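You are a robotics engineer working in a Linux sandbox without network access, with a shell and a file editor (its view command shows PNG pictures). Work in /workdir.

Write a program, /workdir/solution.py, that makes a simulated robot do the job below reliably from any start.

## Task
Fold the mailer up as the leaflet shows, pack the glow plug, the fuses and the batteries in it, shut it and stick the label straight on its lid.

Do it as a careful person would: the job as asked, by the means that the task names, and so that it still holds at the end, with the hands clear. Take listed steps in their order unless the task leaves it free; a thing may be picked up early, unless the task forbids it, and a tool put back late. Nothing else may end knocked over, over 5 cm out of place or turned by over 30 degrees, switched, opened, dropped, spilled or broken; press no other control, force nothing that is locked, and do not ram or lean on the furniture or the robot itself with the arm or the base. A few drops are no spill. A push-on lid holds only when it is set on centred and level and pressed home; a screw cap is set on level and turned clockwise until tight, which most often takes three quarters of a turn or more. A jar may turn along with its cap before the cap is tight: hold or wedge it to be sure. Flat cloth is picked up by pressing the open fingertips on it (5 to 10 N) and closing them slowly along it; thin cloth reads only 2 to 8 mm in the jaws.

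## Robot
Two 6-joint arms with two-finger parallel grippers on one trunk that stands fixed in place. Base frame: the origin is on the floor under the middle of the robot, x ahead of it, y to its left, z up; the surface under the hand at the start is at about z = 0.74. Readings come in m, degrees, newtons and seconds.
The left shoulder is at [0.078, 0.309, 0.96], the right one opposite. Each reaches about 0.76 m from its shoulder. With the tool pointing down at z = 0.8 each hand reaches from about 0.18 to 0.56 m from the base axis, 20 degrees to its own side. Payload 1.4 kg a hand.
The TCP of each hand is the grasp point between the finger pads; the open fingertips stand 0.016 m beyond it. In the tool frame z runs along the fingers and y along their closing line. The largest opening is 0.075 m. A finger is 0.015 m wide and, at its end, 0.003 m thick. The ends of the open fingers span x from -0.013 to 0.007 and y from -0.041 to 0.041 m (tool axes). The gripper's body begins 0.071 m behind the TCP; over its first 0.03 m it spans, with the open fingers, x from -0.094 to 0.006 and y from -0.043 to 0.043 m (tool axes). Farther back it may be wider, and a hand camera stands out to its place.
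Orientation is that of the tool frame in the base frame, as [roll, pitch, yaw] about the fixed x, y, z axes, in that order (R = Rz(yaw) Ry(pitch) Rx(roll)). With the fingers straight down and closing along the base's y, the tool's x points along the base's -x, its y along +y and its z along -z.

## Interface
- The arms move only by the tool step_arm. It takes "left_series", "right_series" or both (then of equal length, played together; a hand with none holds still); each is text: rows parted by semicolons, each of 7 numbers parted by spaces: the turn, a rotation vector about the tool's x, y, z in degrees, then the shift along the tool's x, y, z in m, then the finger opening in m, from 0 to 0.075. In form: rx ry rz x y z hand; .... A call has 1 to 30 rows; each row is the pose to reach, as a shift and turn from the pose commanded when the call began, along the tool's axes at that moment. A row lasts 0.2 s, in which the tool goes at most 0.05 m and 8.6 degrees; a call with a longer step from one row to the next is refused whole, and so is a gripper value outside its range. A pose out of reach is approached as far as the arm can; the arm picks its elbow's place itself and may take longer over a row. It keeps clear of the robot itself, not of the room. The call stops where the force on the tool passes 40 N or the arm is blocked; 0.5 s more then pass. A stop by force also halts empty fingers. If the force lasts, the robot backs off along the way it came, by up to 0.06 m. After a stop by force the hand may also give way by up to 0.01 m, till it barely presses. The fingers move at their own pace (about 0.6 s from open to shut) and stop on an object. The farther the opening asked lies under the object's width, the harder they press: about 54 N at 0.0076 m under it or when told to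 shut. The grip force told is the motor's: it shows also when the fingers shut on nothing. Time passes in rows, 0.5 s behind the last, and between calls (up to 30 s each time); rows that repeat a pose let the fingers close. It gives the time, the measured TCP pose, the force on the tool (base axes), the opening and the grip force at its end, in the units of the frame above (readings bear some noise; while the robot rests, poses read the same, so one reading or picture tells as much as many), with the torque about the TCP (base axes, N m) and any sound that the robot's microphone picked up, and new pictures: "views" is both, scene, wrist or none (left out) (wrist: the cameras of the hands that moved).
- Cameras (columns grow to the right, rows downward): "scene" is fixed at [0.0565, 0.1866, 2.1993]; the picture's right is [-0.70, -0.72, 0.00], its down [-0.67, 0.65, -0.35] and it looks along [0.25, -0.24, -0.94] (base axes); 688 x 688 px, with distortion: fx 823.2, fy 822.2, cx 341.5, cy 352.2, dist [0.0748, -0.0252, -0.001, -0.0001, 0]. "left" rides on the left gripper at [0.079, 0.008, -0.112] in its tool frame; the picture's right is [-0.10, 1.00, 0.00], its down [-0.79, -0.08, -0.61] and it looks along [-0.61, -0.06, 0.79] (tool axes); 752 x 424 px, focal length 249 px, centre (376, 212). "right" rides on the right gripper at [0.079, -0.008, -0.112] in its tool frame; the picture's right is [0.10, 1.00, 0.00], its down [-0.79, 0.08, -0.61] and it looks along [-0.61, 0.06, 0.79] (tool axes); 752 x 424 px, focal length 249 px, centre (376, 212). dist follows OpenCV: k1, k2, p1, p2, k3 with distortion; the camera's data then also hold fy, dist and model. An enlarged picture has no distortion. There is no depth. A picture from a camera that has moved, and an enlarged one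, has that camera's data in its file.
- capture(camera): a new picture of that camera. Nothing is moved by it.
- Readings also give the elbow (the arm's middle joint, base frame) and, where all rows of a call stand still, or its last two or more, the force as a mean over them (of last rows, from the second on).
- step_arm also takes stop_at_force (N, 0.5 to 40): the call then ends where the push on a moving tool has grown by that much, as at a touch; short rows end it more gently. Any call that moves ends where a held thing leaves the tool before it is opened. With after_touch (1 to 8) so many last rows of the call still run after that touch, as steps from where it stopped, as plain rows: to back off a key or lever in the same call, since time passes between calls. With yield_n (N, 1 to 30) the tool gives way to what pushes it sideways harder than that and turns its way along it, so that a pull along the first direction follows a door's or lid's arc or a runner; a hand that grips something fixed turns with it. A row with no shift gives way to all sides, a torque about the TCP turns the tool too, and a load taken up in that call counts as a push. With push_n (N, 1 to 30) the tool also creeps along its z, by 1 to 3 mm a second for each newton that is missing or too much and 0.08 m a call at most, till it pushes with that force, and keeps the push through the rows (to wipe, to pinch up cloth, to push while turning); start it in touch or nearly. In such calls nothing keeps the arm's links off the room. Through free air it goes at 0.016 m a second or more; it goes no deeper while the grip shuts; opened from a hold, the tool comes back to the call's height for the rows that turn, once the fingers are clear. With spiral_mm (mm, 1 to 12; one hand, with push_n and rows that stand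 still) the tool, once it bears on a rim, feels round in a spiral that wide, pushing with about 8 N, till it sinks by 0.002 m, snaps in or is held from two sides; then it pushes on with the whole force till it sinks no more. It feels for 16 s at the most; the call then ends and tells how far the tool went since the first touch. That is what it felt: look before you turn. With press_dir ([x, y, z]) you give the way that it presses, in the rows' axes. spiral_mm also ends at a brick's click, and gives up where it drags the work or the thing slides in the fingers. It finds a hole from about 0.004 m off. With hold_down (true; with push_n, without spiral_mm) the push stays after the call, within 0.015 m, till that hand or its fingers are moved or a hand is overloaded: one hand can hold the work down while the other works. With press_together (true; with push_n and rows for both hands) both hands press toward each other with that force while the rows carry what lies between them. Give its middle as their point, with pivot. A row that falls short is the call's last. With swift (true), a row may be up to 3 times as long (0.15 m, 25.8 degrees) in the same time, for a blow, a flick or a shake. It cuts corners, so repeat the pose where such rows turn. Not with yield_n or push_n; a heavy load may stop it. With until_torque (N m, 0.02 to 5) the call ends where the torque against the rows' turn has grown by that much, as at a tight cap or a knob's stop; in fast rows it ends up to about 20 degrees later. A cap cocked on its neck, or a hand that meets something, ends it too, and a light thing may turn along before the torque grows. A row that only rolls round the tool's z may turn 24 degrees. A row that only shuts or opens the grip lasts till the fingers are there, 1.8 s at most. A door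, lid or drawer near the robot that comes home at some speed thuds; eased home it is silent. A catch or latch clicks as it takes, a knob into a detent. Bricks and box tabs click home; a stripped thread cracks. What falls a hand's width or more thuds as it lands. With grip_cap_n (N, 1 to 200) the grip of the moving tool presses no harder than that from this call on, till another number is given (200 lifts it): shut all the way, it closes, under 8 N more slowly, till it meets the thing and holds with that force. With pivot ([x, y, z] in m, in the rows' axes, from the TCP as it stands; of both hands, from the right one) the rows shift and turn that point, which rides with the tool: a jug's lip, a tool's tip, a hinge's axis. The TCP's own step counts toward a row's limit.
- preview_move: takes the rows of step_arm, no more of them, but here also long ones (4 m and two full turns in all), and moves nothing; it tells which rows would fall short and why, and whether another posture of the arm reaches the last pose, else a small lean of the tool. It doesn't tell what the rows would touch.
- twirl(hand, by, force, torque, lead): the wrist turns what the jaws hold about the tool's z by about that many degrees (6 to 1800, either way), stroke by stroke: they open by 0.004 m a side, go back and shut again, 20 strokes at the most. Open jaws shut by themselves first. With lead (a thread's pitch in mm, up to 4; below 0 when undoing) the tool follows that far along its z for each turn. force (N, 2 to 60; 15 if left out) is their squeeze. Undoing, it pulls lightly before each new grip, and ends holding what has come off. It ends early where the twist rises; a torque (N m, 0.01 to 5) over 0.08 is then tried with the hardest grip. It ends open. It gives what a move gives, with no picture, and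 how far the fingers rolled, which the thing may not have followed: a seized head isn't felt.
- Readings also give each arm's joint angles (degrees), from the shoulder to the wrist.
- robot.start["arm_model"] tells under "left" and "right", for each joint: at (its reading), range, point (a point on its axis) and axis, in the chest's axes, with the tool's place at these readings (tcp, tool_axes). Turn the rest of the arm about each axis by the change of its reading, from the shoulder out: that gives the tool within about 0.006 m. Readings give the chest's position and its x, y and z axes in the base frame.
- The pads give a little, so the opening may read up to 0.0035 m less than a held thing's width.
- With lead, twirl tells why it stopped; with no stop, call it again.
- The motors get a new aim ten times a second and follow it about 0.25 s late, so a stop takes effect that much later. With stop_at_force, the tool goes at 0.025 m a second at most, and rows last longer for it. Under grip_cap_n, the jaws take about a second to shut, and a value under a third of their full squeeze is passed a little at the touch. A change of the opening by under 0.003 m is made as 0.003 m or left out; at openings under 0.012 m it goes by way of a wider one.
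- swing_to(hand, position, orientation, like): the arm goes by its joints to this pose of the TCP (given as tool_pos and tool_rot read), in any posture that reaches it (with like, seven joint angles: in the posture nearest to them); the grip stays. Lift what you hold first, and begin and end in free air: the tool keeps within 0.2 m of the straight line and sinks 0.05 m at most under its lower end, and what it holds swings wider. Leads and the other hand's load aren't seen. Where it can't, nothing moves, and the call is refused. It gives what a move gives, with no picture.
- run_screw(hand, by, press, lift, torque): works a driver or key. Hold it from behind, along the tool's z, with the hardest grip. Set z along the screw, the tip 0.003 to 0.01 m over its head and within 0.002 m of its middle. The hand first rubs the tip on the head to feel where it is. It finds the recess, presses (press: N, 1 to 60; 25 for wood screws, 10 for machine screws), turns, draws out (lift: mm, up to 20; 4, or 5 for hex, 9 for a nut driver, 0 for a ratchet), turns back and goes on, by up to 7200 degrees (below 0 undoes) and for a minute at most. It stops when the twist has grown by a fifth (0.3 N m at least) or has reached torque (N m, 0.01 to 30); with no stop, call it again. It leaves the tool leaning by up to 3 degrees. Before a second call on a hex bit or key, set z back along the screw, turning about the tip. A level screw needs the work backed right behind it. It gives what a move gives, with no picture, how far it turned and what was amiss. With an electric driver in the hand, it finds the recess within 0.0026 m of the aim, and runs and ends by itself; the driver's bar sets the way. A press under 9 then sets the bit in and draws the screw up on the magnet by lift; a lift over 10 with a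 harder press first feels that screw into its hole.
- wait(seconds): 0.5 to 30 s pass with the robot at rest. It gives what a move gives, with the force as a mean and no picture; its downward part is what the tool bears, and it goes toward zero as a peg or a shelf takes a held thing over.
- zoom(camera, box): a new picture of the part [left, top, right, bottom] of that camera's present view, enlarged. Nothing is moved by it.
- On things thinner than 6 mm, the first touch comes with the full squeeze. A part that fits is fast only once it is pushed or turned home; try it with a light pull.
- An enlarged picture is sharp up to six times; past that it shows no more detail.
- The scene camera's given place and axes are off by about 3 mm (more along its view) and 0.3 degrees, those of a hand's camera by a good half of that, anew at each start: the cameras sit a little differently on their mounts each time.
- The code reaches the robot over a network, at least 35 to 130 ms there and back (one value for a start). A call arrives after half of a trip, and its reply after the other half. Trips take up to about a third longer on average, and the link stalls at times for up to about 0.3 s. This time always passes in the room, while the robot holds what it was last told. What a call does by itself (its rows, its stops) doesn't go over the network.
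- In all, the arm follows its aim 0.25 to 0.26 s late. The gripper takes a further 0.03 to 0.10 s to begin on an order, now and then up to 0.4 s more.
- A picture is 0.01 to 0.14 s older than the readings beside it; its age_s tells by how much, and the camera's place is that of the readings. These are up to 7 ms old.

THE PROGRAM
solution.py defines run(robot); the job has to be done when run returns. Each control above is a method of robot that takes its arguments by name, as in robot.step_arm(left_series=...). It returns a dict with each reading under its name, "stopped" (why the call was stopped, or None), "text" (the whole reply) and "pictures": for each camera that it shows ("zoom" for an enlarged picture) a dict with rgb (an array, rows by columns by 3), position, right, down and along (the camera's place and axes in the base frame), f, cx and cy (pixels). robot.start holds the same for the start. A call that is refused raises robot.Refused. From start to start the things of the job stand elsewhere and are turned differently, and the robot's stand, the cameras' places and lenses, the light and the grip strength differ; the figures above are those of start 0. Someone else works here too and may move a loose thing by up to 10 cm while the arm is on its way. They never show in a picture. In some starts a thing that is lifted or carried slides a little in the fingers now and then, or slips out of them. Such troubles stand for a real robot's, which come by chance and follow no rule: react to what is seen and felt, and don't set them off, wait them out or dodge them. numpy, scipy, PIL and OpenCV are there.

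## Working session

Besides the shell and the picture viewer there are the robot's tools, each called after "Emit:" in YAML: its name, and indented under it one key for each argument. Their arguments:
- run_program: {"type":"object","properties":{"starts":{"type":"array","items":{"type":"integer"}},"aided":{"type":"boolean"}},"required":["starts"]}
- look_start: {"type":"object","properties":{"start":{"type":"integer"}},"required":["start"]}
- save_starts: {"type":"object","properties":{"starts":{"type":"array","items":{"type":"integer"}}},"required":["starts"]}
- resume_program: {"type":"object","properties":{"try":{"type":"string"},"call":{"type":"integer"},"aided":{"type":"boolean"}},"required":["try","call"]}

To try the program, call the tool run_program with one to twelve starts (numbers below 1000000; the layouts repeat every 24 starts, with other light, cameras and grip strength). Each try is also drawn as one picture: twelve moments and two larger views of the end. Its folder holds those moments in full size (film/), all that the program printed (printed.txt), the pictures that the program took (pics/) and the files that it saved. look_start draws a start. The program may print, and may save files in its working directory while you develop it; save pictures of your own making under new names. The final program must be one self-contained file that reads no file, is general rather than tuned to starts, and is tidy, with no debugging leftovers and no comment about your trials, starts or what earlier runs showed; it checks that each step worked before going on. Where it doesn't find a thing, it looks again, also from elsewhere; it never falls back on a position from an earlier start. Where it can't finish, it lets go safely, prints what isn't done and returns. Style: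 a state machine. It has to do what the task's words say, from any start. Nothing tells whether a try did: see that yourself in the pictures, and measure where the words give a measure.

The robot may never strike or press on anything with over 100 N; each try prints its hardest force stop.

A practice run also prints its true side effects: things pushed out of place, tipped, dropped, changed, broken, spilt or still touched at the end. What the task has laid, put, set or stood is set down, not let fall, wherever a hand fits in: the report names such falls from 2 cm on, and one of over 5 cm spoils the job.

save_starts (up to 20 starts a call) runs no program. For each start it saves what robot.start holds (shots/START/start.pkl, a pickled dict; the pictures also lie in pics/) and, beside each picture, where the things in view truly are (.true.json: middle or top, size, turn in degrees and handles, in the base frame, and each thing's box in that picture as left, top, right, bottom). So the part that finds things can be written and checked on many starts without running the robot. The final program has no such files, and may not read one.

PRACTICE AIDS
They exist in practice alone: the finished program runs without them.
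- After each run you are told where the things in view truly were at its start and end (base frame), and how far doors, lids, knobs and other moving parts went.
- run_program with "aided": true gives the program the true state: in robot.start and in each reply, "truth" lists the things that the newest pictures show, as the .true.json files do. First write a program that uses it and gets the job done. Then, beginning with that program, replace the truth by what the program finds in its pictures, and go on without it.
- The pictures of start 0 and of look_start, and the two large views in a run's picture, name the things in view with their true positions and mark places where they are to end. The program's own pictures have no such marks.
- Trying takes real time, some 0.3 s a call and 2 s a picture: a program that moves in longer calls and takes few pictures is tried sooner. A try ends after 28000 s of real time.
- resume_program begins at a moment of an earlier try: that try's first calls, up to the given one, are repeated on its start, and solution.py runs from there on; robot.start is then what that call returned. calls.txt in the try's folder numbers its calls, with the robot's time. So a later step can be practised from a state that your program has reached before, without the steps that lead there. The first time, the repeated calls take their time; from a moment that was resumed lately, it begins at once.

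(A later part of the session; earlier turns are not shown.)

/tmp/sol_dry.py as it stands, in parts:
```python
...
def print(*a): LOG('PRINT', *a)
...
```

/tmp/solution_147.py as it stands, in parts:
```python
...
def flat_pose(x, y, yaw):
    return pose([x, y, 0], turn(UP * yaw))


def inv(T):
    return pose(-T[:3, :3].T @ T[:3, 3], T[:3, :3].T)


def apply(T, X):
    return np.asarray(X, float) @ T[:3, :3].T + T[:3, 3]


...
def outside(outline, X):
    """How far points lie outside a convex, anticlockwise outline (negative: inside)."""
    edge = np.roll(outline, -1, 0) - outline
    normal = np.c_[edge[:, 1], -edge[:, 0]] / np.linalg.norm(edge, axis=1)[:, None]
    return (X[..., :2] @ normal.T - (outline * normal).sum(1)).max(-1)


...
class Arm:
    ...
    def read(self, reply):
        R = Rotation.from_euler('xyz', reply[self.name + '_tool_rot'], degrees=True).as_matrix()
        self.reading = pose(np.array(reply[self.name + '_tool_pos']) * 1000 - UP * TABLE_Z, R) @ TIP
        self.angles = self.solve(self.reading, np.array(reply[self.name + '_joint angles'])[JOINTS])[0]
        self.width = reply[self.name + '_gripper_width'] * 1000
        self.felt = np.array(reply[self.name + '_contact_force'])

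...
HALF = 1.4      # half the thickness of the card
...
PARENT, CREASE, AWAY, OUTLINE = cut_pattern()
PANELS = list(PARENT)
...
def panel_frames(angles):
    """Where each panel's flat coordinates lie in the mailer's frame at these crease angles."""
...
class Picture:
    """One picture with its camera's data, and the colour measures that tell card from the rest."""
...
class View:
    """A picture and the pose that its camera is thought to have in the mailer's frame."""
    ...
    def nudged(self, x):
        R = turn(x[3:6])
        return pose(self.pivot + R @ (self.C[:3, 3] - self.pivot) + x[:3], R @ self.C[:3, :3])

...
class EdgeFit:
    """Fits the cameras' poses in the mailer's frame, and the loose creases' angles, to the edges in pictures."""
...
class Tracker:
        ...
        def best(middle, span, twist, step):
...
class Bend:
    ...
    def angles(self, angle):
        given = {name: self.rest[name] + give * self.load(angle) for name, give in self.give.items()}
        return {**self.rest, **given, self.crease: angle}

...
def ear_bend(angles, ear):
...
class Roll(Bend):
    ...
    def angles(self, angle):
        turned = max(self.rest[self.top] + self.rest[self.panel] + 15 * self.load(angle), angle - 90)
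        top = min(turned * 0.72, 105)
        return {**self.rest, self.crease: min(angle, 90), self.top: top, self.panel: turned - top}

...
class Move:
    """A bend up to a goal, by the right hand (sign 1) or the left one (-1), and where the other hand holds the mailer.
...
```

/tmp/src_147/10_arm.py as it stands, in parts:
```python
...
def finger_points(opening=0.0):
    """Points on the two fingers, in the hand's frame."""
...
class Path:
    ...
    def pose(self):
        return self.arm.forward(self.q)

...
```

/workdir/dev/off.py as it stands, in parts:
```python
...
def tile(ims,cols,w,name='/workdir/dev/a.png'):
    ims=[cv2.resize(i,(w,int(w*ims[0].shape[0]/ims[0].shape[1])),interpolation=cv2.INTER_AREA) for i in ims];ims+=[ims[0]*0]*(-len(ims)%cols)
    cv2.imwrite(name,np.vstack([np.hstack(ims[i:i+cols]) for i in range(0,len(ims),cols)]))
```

```bash
cd /workdir; cat dev/over.py | cut -c1-260; sed -n '/^def shapes/,/^class Tracker/p' src/30_vision.py | head -30; grep -n "astray" src/30_vision.py
```

```text
# ======== DEV OVERLAY
import os, io, time, pickle, base64, zlib, traceback
np.set_printoptions(precision=1, suppress=True, linewidth=200)
DEV = type('D', (), {})()
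DEV.log = None; DEV.n = 0; DEV.t = 0; DEV.truth = {}; DEV.live = {}; DEV.k = 0; DEV.worker = None; DEV.trace = 0; DEV.pics = True; DEV.more = 0; DEV.keys = set(); DEV.keyed = 0
def LOG(*a):
    if DEV.log is None: DEV.log = open('log.txt', 'w')
    __import__('builtins').print('%5.1f' % DEV.t, *[('%.1f' % x if isinstance(x, (float, np.floating)) else x) for x in a], file=DEV.log, flush=True)
def start_number():
    import re
    return int(re.findall(r'start(\d+)', os.getcwd())[-1])
def variant(): return start_number() // 24
def short(n): return ''.join(w[0].upper() if w in ('left', 'right') else w[:2] for w in n.split()).replace('frea', 'F').replace('baea', 'B')
TN = {'front': 'front wall', 'back': 'back wall', 'lid': 'lid', 'flap': 'tuck flap'}
for _s in ('left ', 'right '):
    TN.update({_s + 'front ear': _s + 'front ear', _s + 'back ear': _s + 'back ear', _s + 'outer': _s + 'outer wall', _s + 'top': _s + 'wall top', _s + 'inner': _s + 'inner wall', _s + 'wing': _s + 'lid wing'})
def true_angles(): return {n: DEV.live['mailer ' + TN[n]]['now'] for n in PANELS[1:] if 'mailer ' + TN[n] in DEV.live}
def fmt(a, lim=1.9): return ' '.join('%s=%.0f' % (short(n), v) for n, v in a.items() if abs(v) > lim)
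def true_place():
    m = DEV.live.get('mailer')
    return '' if m is None else '@%.0f,%.0f,%.0f t%.0f' % (m['centre'][0] * 1000, m['centre'][1] * 1000, m['yaw'], m['tilt'])
class Proxy:
    def __init__(s, r): s.r = r; s.start = r.start; s.Refused = r.Refused; s.note(r.start)
    def note(s, x):
        DEV.t = x.get('t', DEV.t)
        if x.get('truth') is not None:
            DEV.live = {t['name']: t for t in x['truth']}; DEV.truth.update(DEV.live)
    def __getattr__(s, n):
        def f(**k):
            t0 = DEV.t; x = getattr(s.r, n)(**k); DEV.n += 1; s.note(x)
            if x.get('stopped'): LOG('STOPPED', x['stopped'])
            new = set(x) - DEV.keys; DEV.keys |= new
            DEV.keyed = 1
            for line in x.get('text', '').split('\n') if n in ('step_arm', 'swing_to') else ():
                if line.strip() and not line.startswith(('t:', 'left_', 'right_', 'chest', 'stopped')) and 'joints allow' not in line and 'stops so far' not in line  and (getattr(DEV, 'alltext', 0) or not re.match(r'(played|ran|all) ', line)): LOG('TEXT', line
            if new and DEV.n > 1 and getattr(DEV, 'alltext', 0): LOG('KEYS', {k: x[k] for k in new if k not in ('text', 'pictures', 'truth') and not k.startswith(('left_', 'right_'))})
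            return x
        return f
def hull(opening):
    P = [finger_points(opening)[::7]]; w = 46 + opening * .32
    P.append([(x, y, z) for x in np.linspace(-95, 5, 9) for y in np.linspace(-w, w, 8) for z in (-87, -106)])
    P.append([(-45 + 30 * cos(a), 30 * sin(a), z) for a in range(0, 360, 30) for z in range(-110, -240, -15)])
    P.append([(x, y, z) for x in range(0, 101, 14) for y in (-22, 0, 22) for z in (-124, -150)])
    return np.vstack(P)
def card_gap(X, angles):
    best = (999, '')
    for n, F in panel_frames(angles).items():
        Y = apply(inv(F), X); d = np.hypot(np.maximum(outside(OUTLINE[n], Y), 0), Y[:, 2]).min() - HALF
        best = min(best, (d, n))
    return best
def REP(tag, *arms):
    w = DEV.worker; o = []
    for a in arms:
        o += [a.name[0], w.where(a)[:3, 3], 'aim', (inv(w.mailer.M) @ a.forward(a.aim))[:3, 3], 'F', w.mailer.M[:3, :3].T @ a.felt] + (['w', a.width] if a.width > 1 else [])
    LOG(tag, *o, '|', fmt(true_angles()), true_place())
def TRUE(arm):
    w = DEV.worker; k = w.mailer; p = w.rig.picture(arm.name); A = {**k.angles, **true_angles()}
    C = inv(k.M) @ k.camera(p); mount = inv(arm.forward(arm.angles)) @ p.pose @ pose(k.x[k.MOUNTS[arm.name]])
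    g = EdgeFit([View(p, C)], np.diag([8, 8, 8, 3, 3, 3]) ** 2, A, {}, np.zeros(6), [30, 20, 12, 8, 5, 3, 3])
    LOG('      true', (g.views[0].nudged(g.x) @ inv(mount))[:3, 3], g.x[3:6], g.matched, g.missed, fmt(true_angles()))
def TC(*names):
    m = DEV.live.get('mailer') or DEV.truth['mailer']; M = flat_pose(m['centre'][0] * 1000, m['centre'][1] * 1000, m['yaw'])
    for n in names:
        t = DEV.live.get(n); c = None if t is None else np.array(t['centre']) * 1000 - UP * 740
        LOG('  truly', n, *([] if t is None else [c, 'in mailer', apply(inv(M), c), wrap(t['yaw'] - m['yaw']), 'tilt', t['tilt']]))
def who(): return '/'.join([f.name for f in traceback.extract_stack() if f.name in dir(Job)][2:])
def dev_snap(tag):
    w = DEV.worker; t = DEV.live.get('label')
    if getattr(DEV, 'snaps', 0): w.rig.picture('right'); SNAP(110, w.label.T[:3, 3]); t = DEV.live.get('label')
    return tag, apply(inv(w.label.T), w.right.true_pose()[:3, 3]), w.right.width, None if t is None else (np.array(t['centre']) * 1000, t['yaw'], t['tilt'])
def SNAP(r=170, p=None):
    w = DEV.worker
    if not DEV.pics: return
    pic = DEV.scene; p = w.mailer.M[:3, 3] + UP * 40 if p is None else p
    u = pic.pixels(p, pic.pose); r = r * pic.focal[0] / np.linalg.norm(p - pic.pose[:3, 3])
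    w.rig.robot.zoom(camera='scene', box=[int(max(0, u[0] - r)), int(max(0, u[1] - r)), int(min(688, u[0] + r)), int(min(688, u[1] + r))])
_observe = Tracker.observe
def observe(self, *pictures):
    if not getattr(DEV, 'dry', 0):
        os.makedirs('obs', exist_ok=True); b = io.BytesIO()
        Pk(b).dump((self, [({k: getattr(p, k) for k in ('camera', 'focal', 'centre', 'distortion', 'pose')}, cv2.imencode('.png', p.rgb)[1]) for p in pictures], DEV.live))
        open('obs/%03d.pkl' % (DEV.k + 1), 'wb').write(b.getvalue())
    before = self.x[24:27].copy(); A = dict(self.angles); t0 = time.time(); ok = _observe(self, *pictures); f = self.last_fit; DEV.k += 1
    for p in pictures:
        if p.camera == 'scene': DEV.scene = Picture.__new__(Picture); DEV.scene.__dict__ = {k: getattr(p, k) for k in ('pose', 'focal', 'centre', 'distortion')}
    T = true_angles(); d = self.x[24:27] - before
    LOG('  see%d' % DEV.k, ''.join(p.camera[0] for p in pictures), 'ok' if ok else 'FAIL', '%d/%d' % (f.matched, f.missed), 'd%.0f,%.0f,%.0f' % tuple(d), *([f.x[:f.n], time.time() - t0] if DEV.more else []),
        *['%s=%.0f(%s)' % (short(n), f.angles[n], '%.0f' % T[n] if n in T else '') for n in A if abs(f.angles[n] - A[n]) > 2 or abs(f.angles[n] - T.get(n, f.angles[n])) > 3])
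    os.makedirs('fit', exist_ok=True); cv2.imwrite('fit/%03d.jpg' % DEV.k, drawfit(pictures, f))
    return ok
def drawfit(pictures, f):
    I = [p.rgb[..., ::-1].copy() for p in pictures]
    for u, g, s, h, n in zip(*f.marks): cv2.circle(I[n], tuple(np.round(u).astype(int).tolist()), 1, ((0, 255, 0) if s else (255, 200, 0)) if g else ((128, 128, 128) if h else (0, 0, 255) if s else (255, 0, 255)), -1)
    return np.hstack([cv2.resize(i, (i.shape[1] * I[0].shape[0] // i.shape[0], I[0].shape[0])) for i in I])
Tracker.observe = observe
_play = Rig.play
def play(self, *paths, **options):
    from scipy.spatial import cKDTree
    w = DEV.worker; n = max(len(p.rows) for p in paths); worst = [(999, 0), (999, 0, ''), (999, 0)]
    for p in paths: p.dwell(n - len(p.rows))
    for i in range(n):
        H = {a.name: apply(a.forward(a.aim), hull(a.opening)) for a in self.arms.values()}
        for p in paths:
            H[p.arm.name] = X = p.arm.body(p.arm.forward(p.rows[i][0]), hull(p.rows[i][2]))
            body = X[np.r_[hull(p.rows[i][2])[:, 2] < -45, [True] * len(WRIST_POINTS)]]; d, name = card_gap(apply(inv(w.mailer.M), body), w.mailer.angles)
            worst[1] = min(worst[1], (d, i, p.arm.name[0] + ':' + name), (body[:, 2].min(), i, 'table'))
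            worst[2] = min(worst[2], (shelf_distance(X), i))
        H = {a.name: a.body(a.command, hull(a.opening)) for a in self.arms.values()}
        for p in paths:
            q, f = p.rows[i][:2]; H[p.arm.name] = p.arm.body(p.arm.forward(q - p.arm.offset + (SERVO_GIVE + GEAR_GIVE) * p.arm.torques(q, f)), hull(p.rows[i][2]))
        worst[0] = min(worst[0], (cKDTree(H['left']).query(H['right'])[0].min(), i))
    if worst[0][0] < 24: LOG('   !hands %.0f row %d/%d' % (*worst[0], n))
    if worst[1][0] < 1 and __import__('sys')._getframe(1).f_code.co_name not in ('haul', 'squeeze', 'draw_down', 'rock'): LOG('   !card %.0f row %d %s' % worst[1], n)
    e = min((r[0][2] - p.arm.offset[2], p.arm.name[0]) for p in paths for r in p.rows)
    if e[0] < 33: LOG('   !elbow %.0f %s' % e, '/'.join([f.name for f in traceback.extract_stack() if f.name in dir(Job)][2:]))
    if worst[2][0] < 10: LOG('   !shelf %.0f row %d' % worst[2])
    if not DEV.trace: return _play(self, *paths, **options)
    first, step = DEV.trace; DEV.trace = 0; first = first % n
    cuts = sorted({0, n, *range(first, n, step)})
    for a, b in zip(cuts, cuts[1:]):
        part = []
        for p in paths:
            q = Path(p.arm); q.rows = p.rows[a:b]; part.append(q)
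        _play(self, *part, **options); REP('    r%d' % b, *[p.arm for p in paths])
        if getattr(DEV, 'cam', 0): TRUE(self.arms[DEV.cam])
Rig.play = play
class Pk(pickle.Pickler):
    def persistent_id(s, o):
        if isinstance(o, type) and globals().get(o.__name__) is o and o.__name__ != 'Rotation': return ('c', o.__name__)
        if isinstance(o, Proxy): return ('robot',)
        if type(o).__name__ == 'EdgeFit': return ('none',)
class Un(pickle.Unpickler):
    def persistent_load(s, p): return globals()[p[1]] if p[0] == 'c' else DEV.robot if p[0] == 'robot' else None
def SAVE(name):
    b = io.BytesIO(); Pk(b).dump((name, DEV.worker, DEV.n, DEV.k, DEV.scene.__dict__, DEV.truth))
    open('state_%d_%d_%s.pkl' % (start_number(), round(DEV.t * 10), name), 'wb').write(b.getvalue())
STATES = {}
def begin(robot, make):
    """returns (worker, name of the saved state or None)"""
    DEV.robot = Proxy(robot)
    if DEV.t > 0.5:
        key = min((k for k in STATES if k[0] == start_number()), key=lambda k: abs(k[1] - DEV.t * 10))
        name, DEV.worker, DEV.n, DEV.k, sc, tr = Un(io.BytesIO(zlib.decompress(base64.b64decode(STATES[key])))).load()
        DEV.scene = Picture.__new__(Picture); DEV.scene.__dict__ = sc; DEV.truth = {**tr, **DEV.truth}; LOG('resumed', key, name)
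        for k, v in dict(front_enough=70, wings_enough=86, leeway=1, cramped=False, packing=True, styles=[DEV.worker.__dict__.get("style")]).items(): DEV.worker.__dict__.setdefault(k, v)
        for t in DEV.worker.things: t.__dict__.setdefault("overlooked", 0)
        DEV.worker.rig.clicks = 0; DEV.worker.rig.resting = True; w = DEV.worker
        if not hasattr(w, 'things'): w.cartons, w.label = goods(), Label(); w.things = w.cartons + [w.label]
        for a in w.rig.arms.values(): a.__dict__.setdefault('shape', HAND_POINTS); a.low[2] = 34
        return DEV.worker, name
    DEV.worker = make(DEV.robot)
    return DEV.worker, None
def print(*a): LOG('PRINT', *a)
def run(robot):
    try: experiment(robot)
    except Exception: LOG('TRACE', [(f.name, f.lineno) for f in traceback.extract_tb(__import__('sys').exc_info()[2])], traceback.format_exc().strip().split('\n')[-1])
def shapes(name):
    """The angles that are worth trying for a crease, for a side's three creases together, and for the lid with its flap."""
    side, _, part = name.partition(' ')
    if part == 'outer':
        return [{side + ' outer': outer, side + ' top': top, side + ' inner': inner} for outer, top, inner in
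                ((0, 14, 0), (18, 16, 4), (35, 20, 8), (52, 22, 10), (52, 38, 40), (55, 48, 62), (72, 45, 50), (90, 50, 50), (90, 84, 96))]
    ajar = [{'lid': angle, 'flap': 58} for angle in range(20, 71, 10) if name == 'lid']
    return [] if part in ('top', 'inner') else [{name: angle} for angle in range(0, 111, 10)] + ajar


class Tracker:
161:        self.astray = [name for n, name in enumerate(PANELS) if bad[panel == n].sum() > 10 + (good & rim)[panel == n].sum()]
289:            if loose.get(name, 0) >= UNSURE or name in set(fit.astray) - self.fixed and fit.matched > fit.missed:
```

```bash
cd /workdir; cat runs/147_start1067/pics/447_left.json | tr -d '\n ' | cut -c1-500; echo; sed -n '/^class Picture/,/def is_card/p' src/30_vision.py | head -32; grep -n "class EdgeFit" -A22 src/30_vision.py | cut -c1-170; cat dev/lib.py | head -20; for d in runs/14[35]_start*; do echo -n "$(basename $d):$(grep -E -- '-- fold_ears' $d/log.txt | tail -1 | grep -oE 'c[0-9]+$') "; done; echo; sed -n 440,466p runs/147_start1067/calls.txt | tr '\n' ';'
```

```text
{"position":[0.4595,0.3008,0.9006],"right":[0.2038,0.6979,-0.6866],"down":[0.7385,0.3508,0.5758],"along":[0.6427,-0.6244,-0.4439],"f":249.2,"cx":376.0,"cy":212.0,"age_s":0.03}

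class Picture:
    """One picture with its camera's data, and the colour measures that tell card from the rest."""

    def __init__(self, data, camera, arm):
        self.camera = camera
        self.rgb = np.asarray(data['rgb'])
        self.size = np.array(self.rgb.shape[1::-1])
        self.focal = np.array([data['f'], data.get('fy', data['f'])])
        self.centre = np.array([data['cx'], data['cy']]) - 0.5
        self.distortion = data.get('dist')
        self.pose = pose(np.array(data['position']) * 1000 - UP * TABLE_Z,
                         rigid([data['right'], data['down'], data['along']]))
        self.log = np.log(cv2.GaussianBlur(self.rgb.astype(np.float32), (0, 0), 0.8) + 10)
        self.light = self.log.mean(2)
        self.warmth = self.log[..., 0] - self.log[..., 2]
        counts, edges = np.histogram(self.warmth[self.light > 4.2], np.arange(-0.4, 0.4, 0.02))
        self.card_warmth = edges[counts.argmax()] + 0.25
        self.dark = 3.8 if camera == 'scene' else np.median(self.light[300:380, 320:430]) + 0.35
        self.own_hand = np.zeros_like(self.light)       # where the hand that carries the camera hides the view
        for part in hand_parts(arm.width) if arm else ():
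            corners = self.pixels(apply(arm.reading, part), self.pose).round().astype(np.int32)
            cv2.fillConvexPoly(self.own_hand, cv2.convexHull(corners), 1)
        self.own_hand = cv2.dilate(self.own_hand, np.ones((7, 7)))

    def pixels(self, X, C):
        """Where points appear to a camera whose pose, in the points' frame, is C."""
        Y = (X - C[:3, 3]) @ C[:3, :3]
        x = Y[..., :2] / np.maximum(Y[..., 2:], 1)
        if self.distortion is not None:
            k1, k2, p1, p2, k3 = self.distortion
            r, a, b = np.minimum((x * x).sum(-1, keepdims=True), 1), x[..., :1], x[..., 1:]
            x = x * (1 + k1 * r + k2 * r ** 2 + k3 * r ** 3) + np.concatenate(
115:class EdgeFit:
116-    """Fits the cameras' poses in the mailer's frame, and the loose creases' angles, to the edges in pictures."""
117-
118-    def __init__(self, views, spread, angles, loose, nudges, reaches):
119-        self.views, self.first_angles, self.loose, self.n = views, angles, dict(loose), len(spread)
120-        self.x = np.r_[nudges, np.zeros(len(loose))]
121-        self.prior = np.diag(np.r_[np.zeros(self.n), [1 / loose[name] ** 2 for name in self.loose]])
122-        self.prior[:self.n, :self.n] = np.linalg.inv(spread)
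123-        for reach in reaches:
124-            self.improve(reach)
125-        self.angles = self.angles_at(self.x[self.n:])
126-        self.merit = self.matched - self.missed - self.x @ self.prior @ self.x
127-
128-    def angles_at(self, changes):
129-        return {**self.first_angles, **{name: self.first_angles[name] + c for name, c in zip(self.loose, changes)}}
130-
131-    def evidence(self, number, reach):
132-        """For the edges in one view: their Jacobian, which are rims, and what the picture has near them."""
133-        view, columns = self.views[number], np.r_[6 * number:6 * number + 6, self.n:len(self.x)]
134-        x = self.x[columns]
135-        edges = edges_in_view(view.picture, view.nudged(x), self.angles_at(x[6:]))
136-        seen, faces, U, N, rim = [part[edges[-1] | (reach <= 12)] for part in edges]
137-
import numpy as np, cv2, time
from scipy.spatial.transform import Rotation as Rot

def rotv(v): return Rot.from_rotvec(v).as_matrix()
def logr(R): return Rot.from_matrix(R).as_rotvec()
def rpy(a): return Rot.from_euler('xyz', a, degrees=True).as_matrix()
def torpy(R): return Rot.from_matrix(R).as_euler('xyz', degrees=True)
def unit(v):
    v=np.asarray(v,float); return v/np.linalg.norm(v)
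def pose(p,R):
    T=np.eye(4);T[:3,:3]=R;T[:3,3]=p;return T
def frame(z,x):
    z=unit(z);x=unit(np.asarray(x,float)-z*np.dot(x,z));return np.stack([x,np.cross(z,x),z],1)
def inv(T):
    return pose(-T[:3,:3].T@T[:3,3],T[:3,:3].T)

class Kin:
    IDX=[0,1,3,4,5,6]
    def __init__(s,m,chest):
        s.at=np.radians(np.array(m['at'])[s.IDX]);s.rng=np.radians(np.array(m['range'])[s.IDX])
143_start1032:c491 143_start1033:c430 143_start1034:c487 143_start1035:c344 143_start1036:c299 143_start1037:c343 143_start1038:c352 143_start1039:c444 143_start1040:c303 143_start1041:c414 143_start1042:c431 143_start1043:c464 145_start1044:c373 145_start1045:c465 145_start1046:c309 145_start1047:c411 145_start1048:c296 145_start1049:c328 145_start1050:c509 145_start1051:c432 145_start1052:c499 145_start1053:c302 145_start1054:c360 145_start1055:c336 
440 651.7 s step_arm;441 652.8 s wait;442 653.9 s wait;443 654.7 s swing_to;444 655.8 s wait;445 655.9 s capture;446 656.0 s capture;447 659.0 s step_arm;448 660.0 s step_arm;449 662.4 s step_arm;450 664.9 s step_arm;451 666.9 s step_arm;452 669.1 s step_arm;453 670.2 s wait;454 671.3 s wait;455 671.4 s capture;456 671.5 s capture;457 676.2 s step_arm;458 677.3 s wait;459 678.4 s wait;460 678.5 s capture;461 678.6 s capture;462 683.7 s step_arm;463 684.8 s wait;464 685.9 s wait;465 686.0 s capture;466 686.1 s capture;
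```

```bash
cd /workdir; cat > dev/t70.py <<'E'
import json,sys,cv2,numpy as np
exec(open('/tmp/solution_147.py').read())
d='runs/147_start1067/pics/'
def load(n):
    j=json.load(open(d+n+'.json'));j['rgb']=cv2.imread(d+n+'.png')[...,::-1].copy()
    p=Picture(j,n.split('_')[1],None)
    p.own_hand=cv2.dilate(((p.light<p.dark)&(np.arange(424)[:,None]>170)&(abs(np.arange(752)-376)[None]<140)).astype(np.float32),np.ones((7,7)))
    return p
def fit(names,A,loose):
    ps=[load(n) for n in names];best=None
    for y in range(20,200,15):
      for x in (412,428):
        M=flat_pose(x,y,-90)
        views=[View(p,inv(M)@p.pose) for p in ps]
        f=EdgeFit(views,np.diag(np.tile([10,10,10,4,4,4],len(ps)))**2,A,{},np.zeros(6*len(ps)),[30,20,12,8,5,3])
        if best is None or f.merit>best[0].merit: best=f,views,x,y
    f,views,x,y=best
    S=np.diag(np.tile([10,10,10,4,4,4],len(ps)))**2
    f=EdgeFit(views,S,A,loose,f.x[:f.n],[20,12,8,5,3,3])
    for name in ('lid','left wing','flap'):
      for a in range(-10,111,10):
        o=EdgeFit(views,S,{**f.angles,name:a},loose,f.x[:f.n],[8,8,5,3,3])
        if o.merit>f.merit+5:f=o
    print(names,x,y,f.matched,f.missed,{k:round(f.angles[k]) for k in loose},[np.round((v.nudged(f.x[6*i:6*i+6]))[:3,3]) for i,v in enumerate(views)])
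A={n:0. for n in PANELS[1:]};A.update({'front':72,'back':58,'flap':28,'right back ear':80,'right front ear':82})
L={n:8 for n in ('front','back','lid','flap','left wing','right wing','left back ear')}
fit(['443_left','444_right'],A,L)
fit(['447_left','448_right'],A,L)
A['left back ear']=82;A['left wing']=40
fit(['462_left','463_right'],A,L)
A['left front ear']=95
fit(['487_left','488_right'],A,L)
E
timeout 200 python3 dev/t70.py
```

```text
['443_left', '444_right'] 428 50 991 53 {'front': 69, 'back': 55, 'lid': -1, 'flap': 36, 'left wing': 2, 'right wing': 1, 'left back ear': -1} [array([-345., -219.,  302.]), array([ 344., -223.,  297.])]
['447_left', '448_right'] 428 35 625 119 {'front': 68, 'back': 55, 'lid': 0, 'flap': 28, 'left wing': 1, 'right wing': 2, 'left back ear': 2} [array([-256.,   27.,  171.]), array([  58., -140.,  141.])]
['462_left', '463_right'] 428 20 489 183 {'front': 68, 'back': 59, 'lid': -2, 'flap': 10, 'left wing': 41, 'right wing': -1, 'left back ear': 79} [array([-201.,  -99.,  132.]), array([  69., -143.,  153.])]
['487_left', '488_right'] 428 65 615 276 {'front': 58, 'back': 59, 'lid': 0, 'flap': 38, 'left wing': 40, 'right wing': 4, 'left back ear': 80} [array([-330., -190.,  306.]), array([ 374., -187.,  303.])]
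```

```bash
cd /workdir; grep -n "def finger_points" -B12 -A22 src/10_arm.py | cut -c1-170; cat > dev/t71.py <<'E'
exec(open('/tmp/solution_147.py').read())
np.set_printoptions(precision=0,suppress=True)
def hull(opening):
    P = [finger_points(opening)]; w = 46 + opening * .32
    P.append([(x, y, z) for x in np.linspace(-95, 5, 19) for y in np.linspace(-w, w, 18) for z in (-87, -106)])
    return np.vstack(P)
H=hull(0)
def gapw(T,A,n):
    Y=apply(inv(panel_frames(A)[n])@T,H);d=np.hypot(np.maximum(outside(OUTLINE[n],Y),0),Y[:,2]);i=d.argmin()
    return '%4.0f hand%s card%s'%(d[i]-HALF,H[i],Y[i])
for back in (55,):
  A={n:0. for n in PANELS[1:]};A.update({'front':68,'back':back,'flap':28})
  m=Move(-1,ear_bend(A,'left back ear'),150);b=m.bend
  print('above',gapw(m.above,A,'left wing'));print('beside',gapw(m.beside,A,'left wing'))
  for a in range(0,151,15): print(a,b.pose(a)[:3,3],gapw(b.pose(a),b.angles(a),'left wing'),'| lid',gapw(b.pose(a),b.angles(a),'lid')[:4])
E
python3 dev/t71.py; awk '/-- fold_ears/ {n++} n==2' runs/145_start1048/log.txt | cut -c1-170 | head -14
```

```text
2-# ---------------------------------------------------------------- arms
3-
4-JOINTS = [0, 1, 3, 4, 5, 6]
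5-TIP = pose([1, 0, 16])                                            # the fingertips, seen from the TCP
6-SERVO_GIVE = np.degrees(1 / np.array([80, 80, 80, 13, 13, 10.0]))   # degrees per N m
7-GEAR_GIVE = np.array([0.08, 0.065, 0.065, 0.2, 0.2, 0.2])         # the part that the readings miss
8-FRICTION = np.array([0.45, 1.1, 0.85, 0.65, 0.65, 0.65])          # how far a joint trails its command
9-SAG = np.array([0, -0.14, -0.03, 0, 0, 0])
10-NO_FORCE = np.zeros(3)
11-OPEN = 75
12-
13-
14:def finger_points(opening=0.0):
15-    """Points on the two fingers, in the hand's frame."""
16-    points = []
17-    for z in np.arange(0, -72, -1.5):
18-        back = np.interp(z, [-71, -51, 0], [-96, -56, -6])
19-        thick = np.interp(z, [-76, -26, -16, 0], [25, 8, 6, 3])
20-        points += [(x, s * (opening / 2 + t), z) for x in np.linspace(back, 6, 5) for t in (0, thick) for s in (1, -1)]
21-    return np.array(points)
22-
23-
24-def hand_parts(opening):
25-    """Points on each of the convex parts that the gripper is made of."""
26-    fingers = [finger_points(opening)[side::2] for side in (0, 1)]
27-    return [BODY_POINTS * [1, 0.8, 1]] + [part for finger in fingers for part in (finger[:160], finger[150:])]
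28-
29-
30-SHUT_FINGERS = finger_points()
31-BODY_POINTS = np.array([(x, y, z) for x in np.linspace(-95, 5, 8) for y in np.linspace(-46, 46, 7) for z in (-87, -106)])
32-HAND_POINTS = np.vstack([
33-    SHUT_FINGERS[::7], BODY_POINTS,
34-    [(30 * cos(a) - 45, 30 * sin(a), -z) for a in range(0, 360, 45) for z in range(120, 241, 20)],         # motor
35-    [(x, y, z) for x in range(0, 101, 20) for y in (-22, 0, 22) for z in (-124, -150)]])                   # camera
36-UPPER_POINTS = HAND_POINTS[HAND_POINTS[:, 2] < -30]
above   41 hand[-15.  -9. -30.] card[-172.  150.   -7.]
beside   15 hand[-28. -46. -87.] card[-148.  180.   -2.]
0 [-119.   89.    7.]   15 hand[-39. -46. -87.] card[-148.  180.   -1.] | lid   38
15 [-122.   77.   15.]   19 hand[-56. -46. -87.] card[-151.  189.   -1.] | lid   37
30 [-122.   69.   22.]   23 hand[-54. -20. -60.] card[-156.  156.    0.] | lid   37
45 [-118.   59.   28.]   25 hand[-62. -18. -54.] card[-154.  156.   12.] | lid   35
60 [-111.   52.   33.]   35 hand[-24.  -6. -18.] card[-125.  107.   23.] | lid   33
75 [-104.   48.   36.]   39 hand[-18.  -5. -12.] card[-114.  100.   30.] | lid   35
90 [-96.  46.  37.]   40 hand[-18.  -5. -12.] card[-104.  100.   35.] | lid   37
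105 [-87.  46.  37.]   39 hand[-13.  -4.  -8.] card[-91.  95.  33.] | lid   37
120 [-79.  48.  36.]   37 hand[-12.  -4.  -6.] card[-80.  93.  31.] | lid   36
135 [-72.  51.  34.]   32 hand[-12.  -4.  -6.] card[-72.  93.  27.] | lid   33
150 [-66.  56.  30.]   27 hand[-13.  -4.  -8.] card[-65.  95.  23.] | lid   29
387.9 -- fold_ears | fr=69 RF=96 @425,123,-89 c244
387.9 move [425.  122.9] -89.3 -> [420.  60.] -90.0
397.2   see25 lr ok 612/48 d0,1,-0 fr=66()
403.5 pinched r [ 16.9 -65.9  33.5] aim [ 18.  -68.   30.7] F [ 2.8 -2.3  1.1] w 2.7 |  
405.6 hauling lag [4] r [ 76.7 -70.1  32.6] aim [ 79.8 -72.   30.7] F [-3.6  1.6 -0.2] w 2.7 |  
409.4   see26 lr ok 654/61 d1,1,0
409.4 -- move_mailer | @423,65,-89 c258
416.4   see27 lr ok 655/50 d0,-0,-0 fr=69() RB=76()
420.5 hold r [40.4 -8.   6.3] aim [35.  -2.   6.5] F [ 2.4 -4.  18.9] |  
423.3 touch left back ear [ 0.2 -5.2 -4.1] F [-0.8  6.8 -1.8] h 6.8 rise 0
425.3    stroke 74/60 off 13 push 1.8 out 0.0 l [-106.9   37.3   27.8] aim [-110.7   51.2   32.8] F [-1.8  1.8 -2.4] |  
426.7    stroke 102/100 off 6 push 0.8 out -1.0 l [-88.8  39.3  33.8] aim [-90.3  44.6  37.1] F [ 0.1  2.5 -1.6] |  
427.9    stroke 119/125 off 4 push 0.6 out -1.5 l [-81.   48.8  33.3] aim [-76.3  47.6  35.1] F [-0.7 -1.1 -2. ] |  
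429.2    stroke 148/150 off 3 push 1.2 out -0.8 l [-68.2  55.9  32.7] aim [-66.5  54.8  30.5] F [-2.7 -2.8  2. ] |  
```

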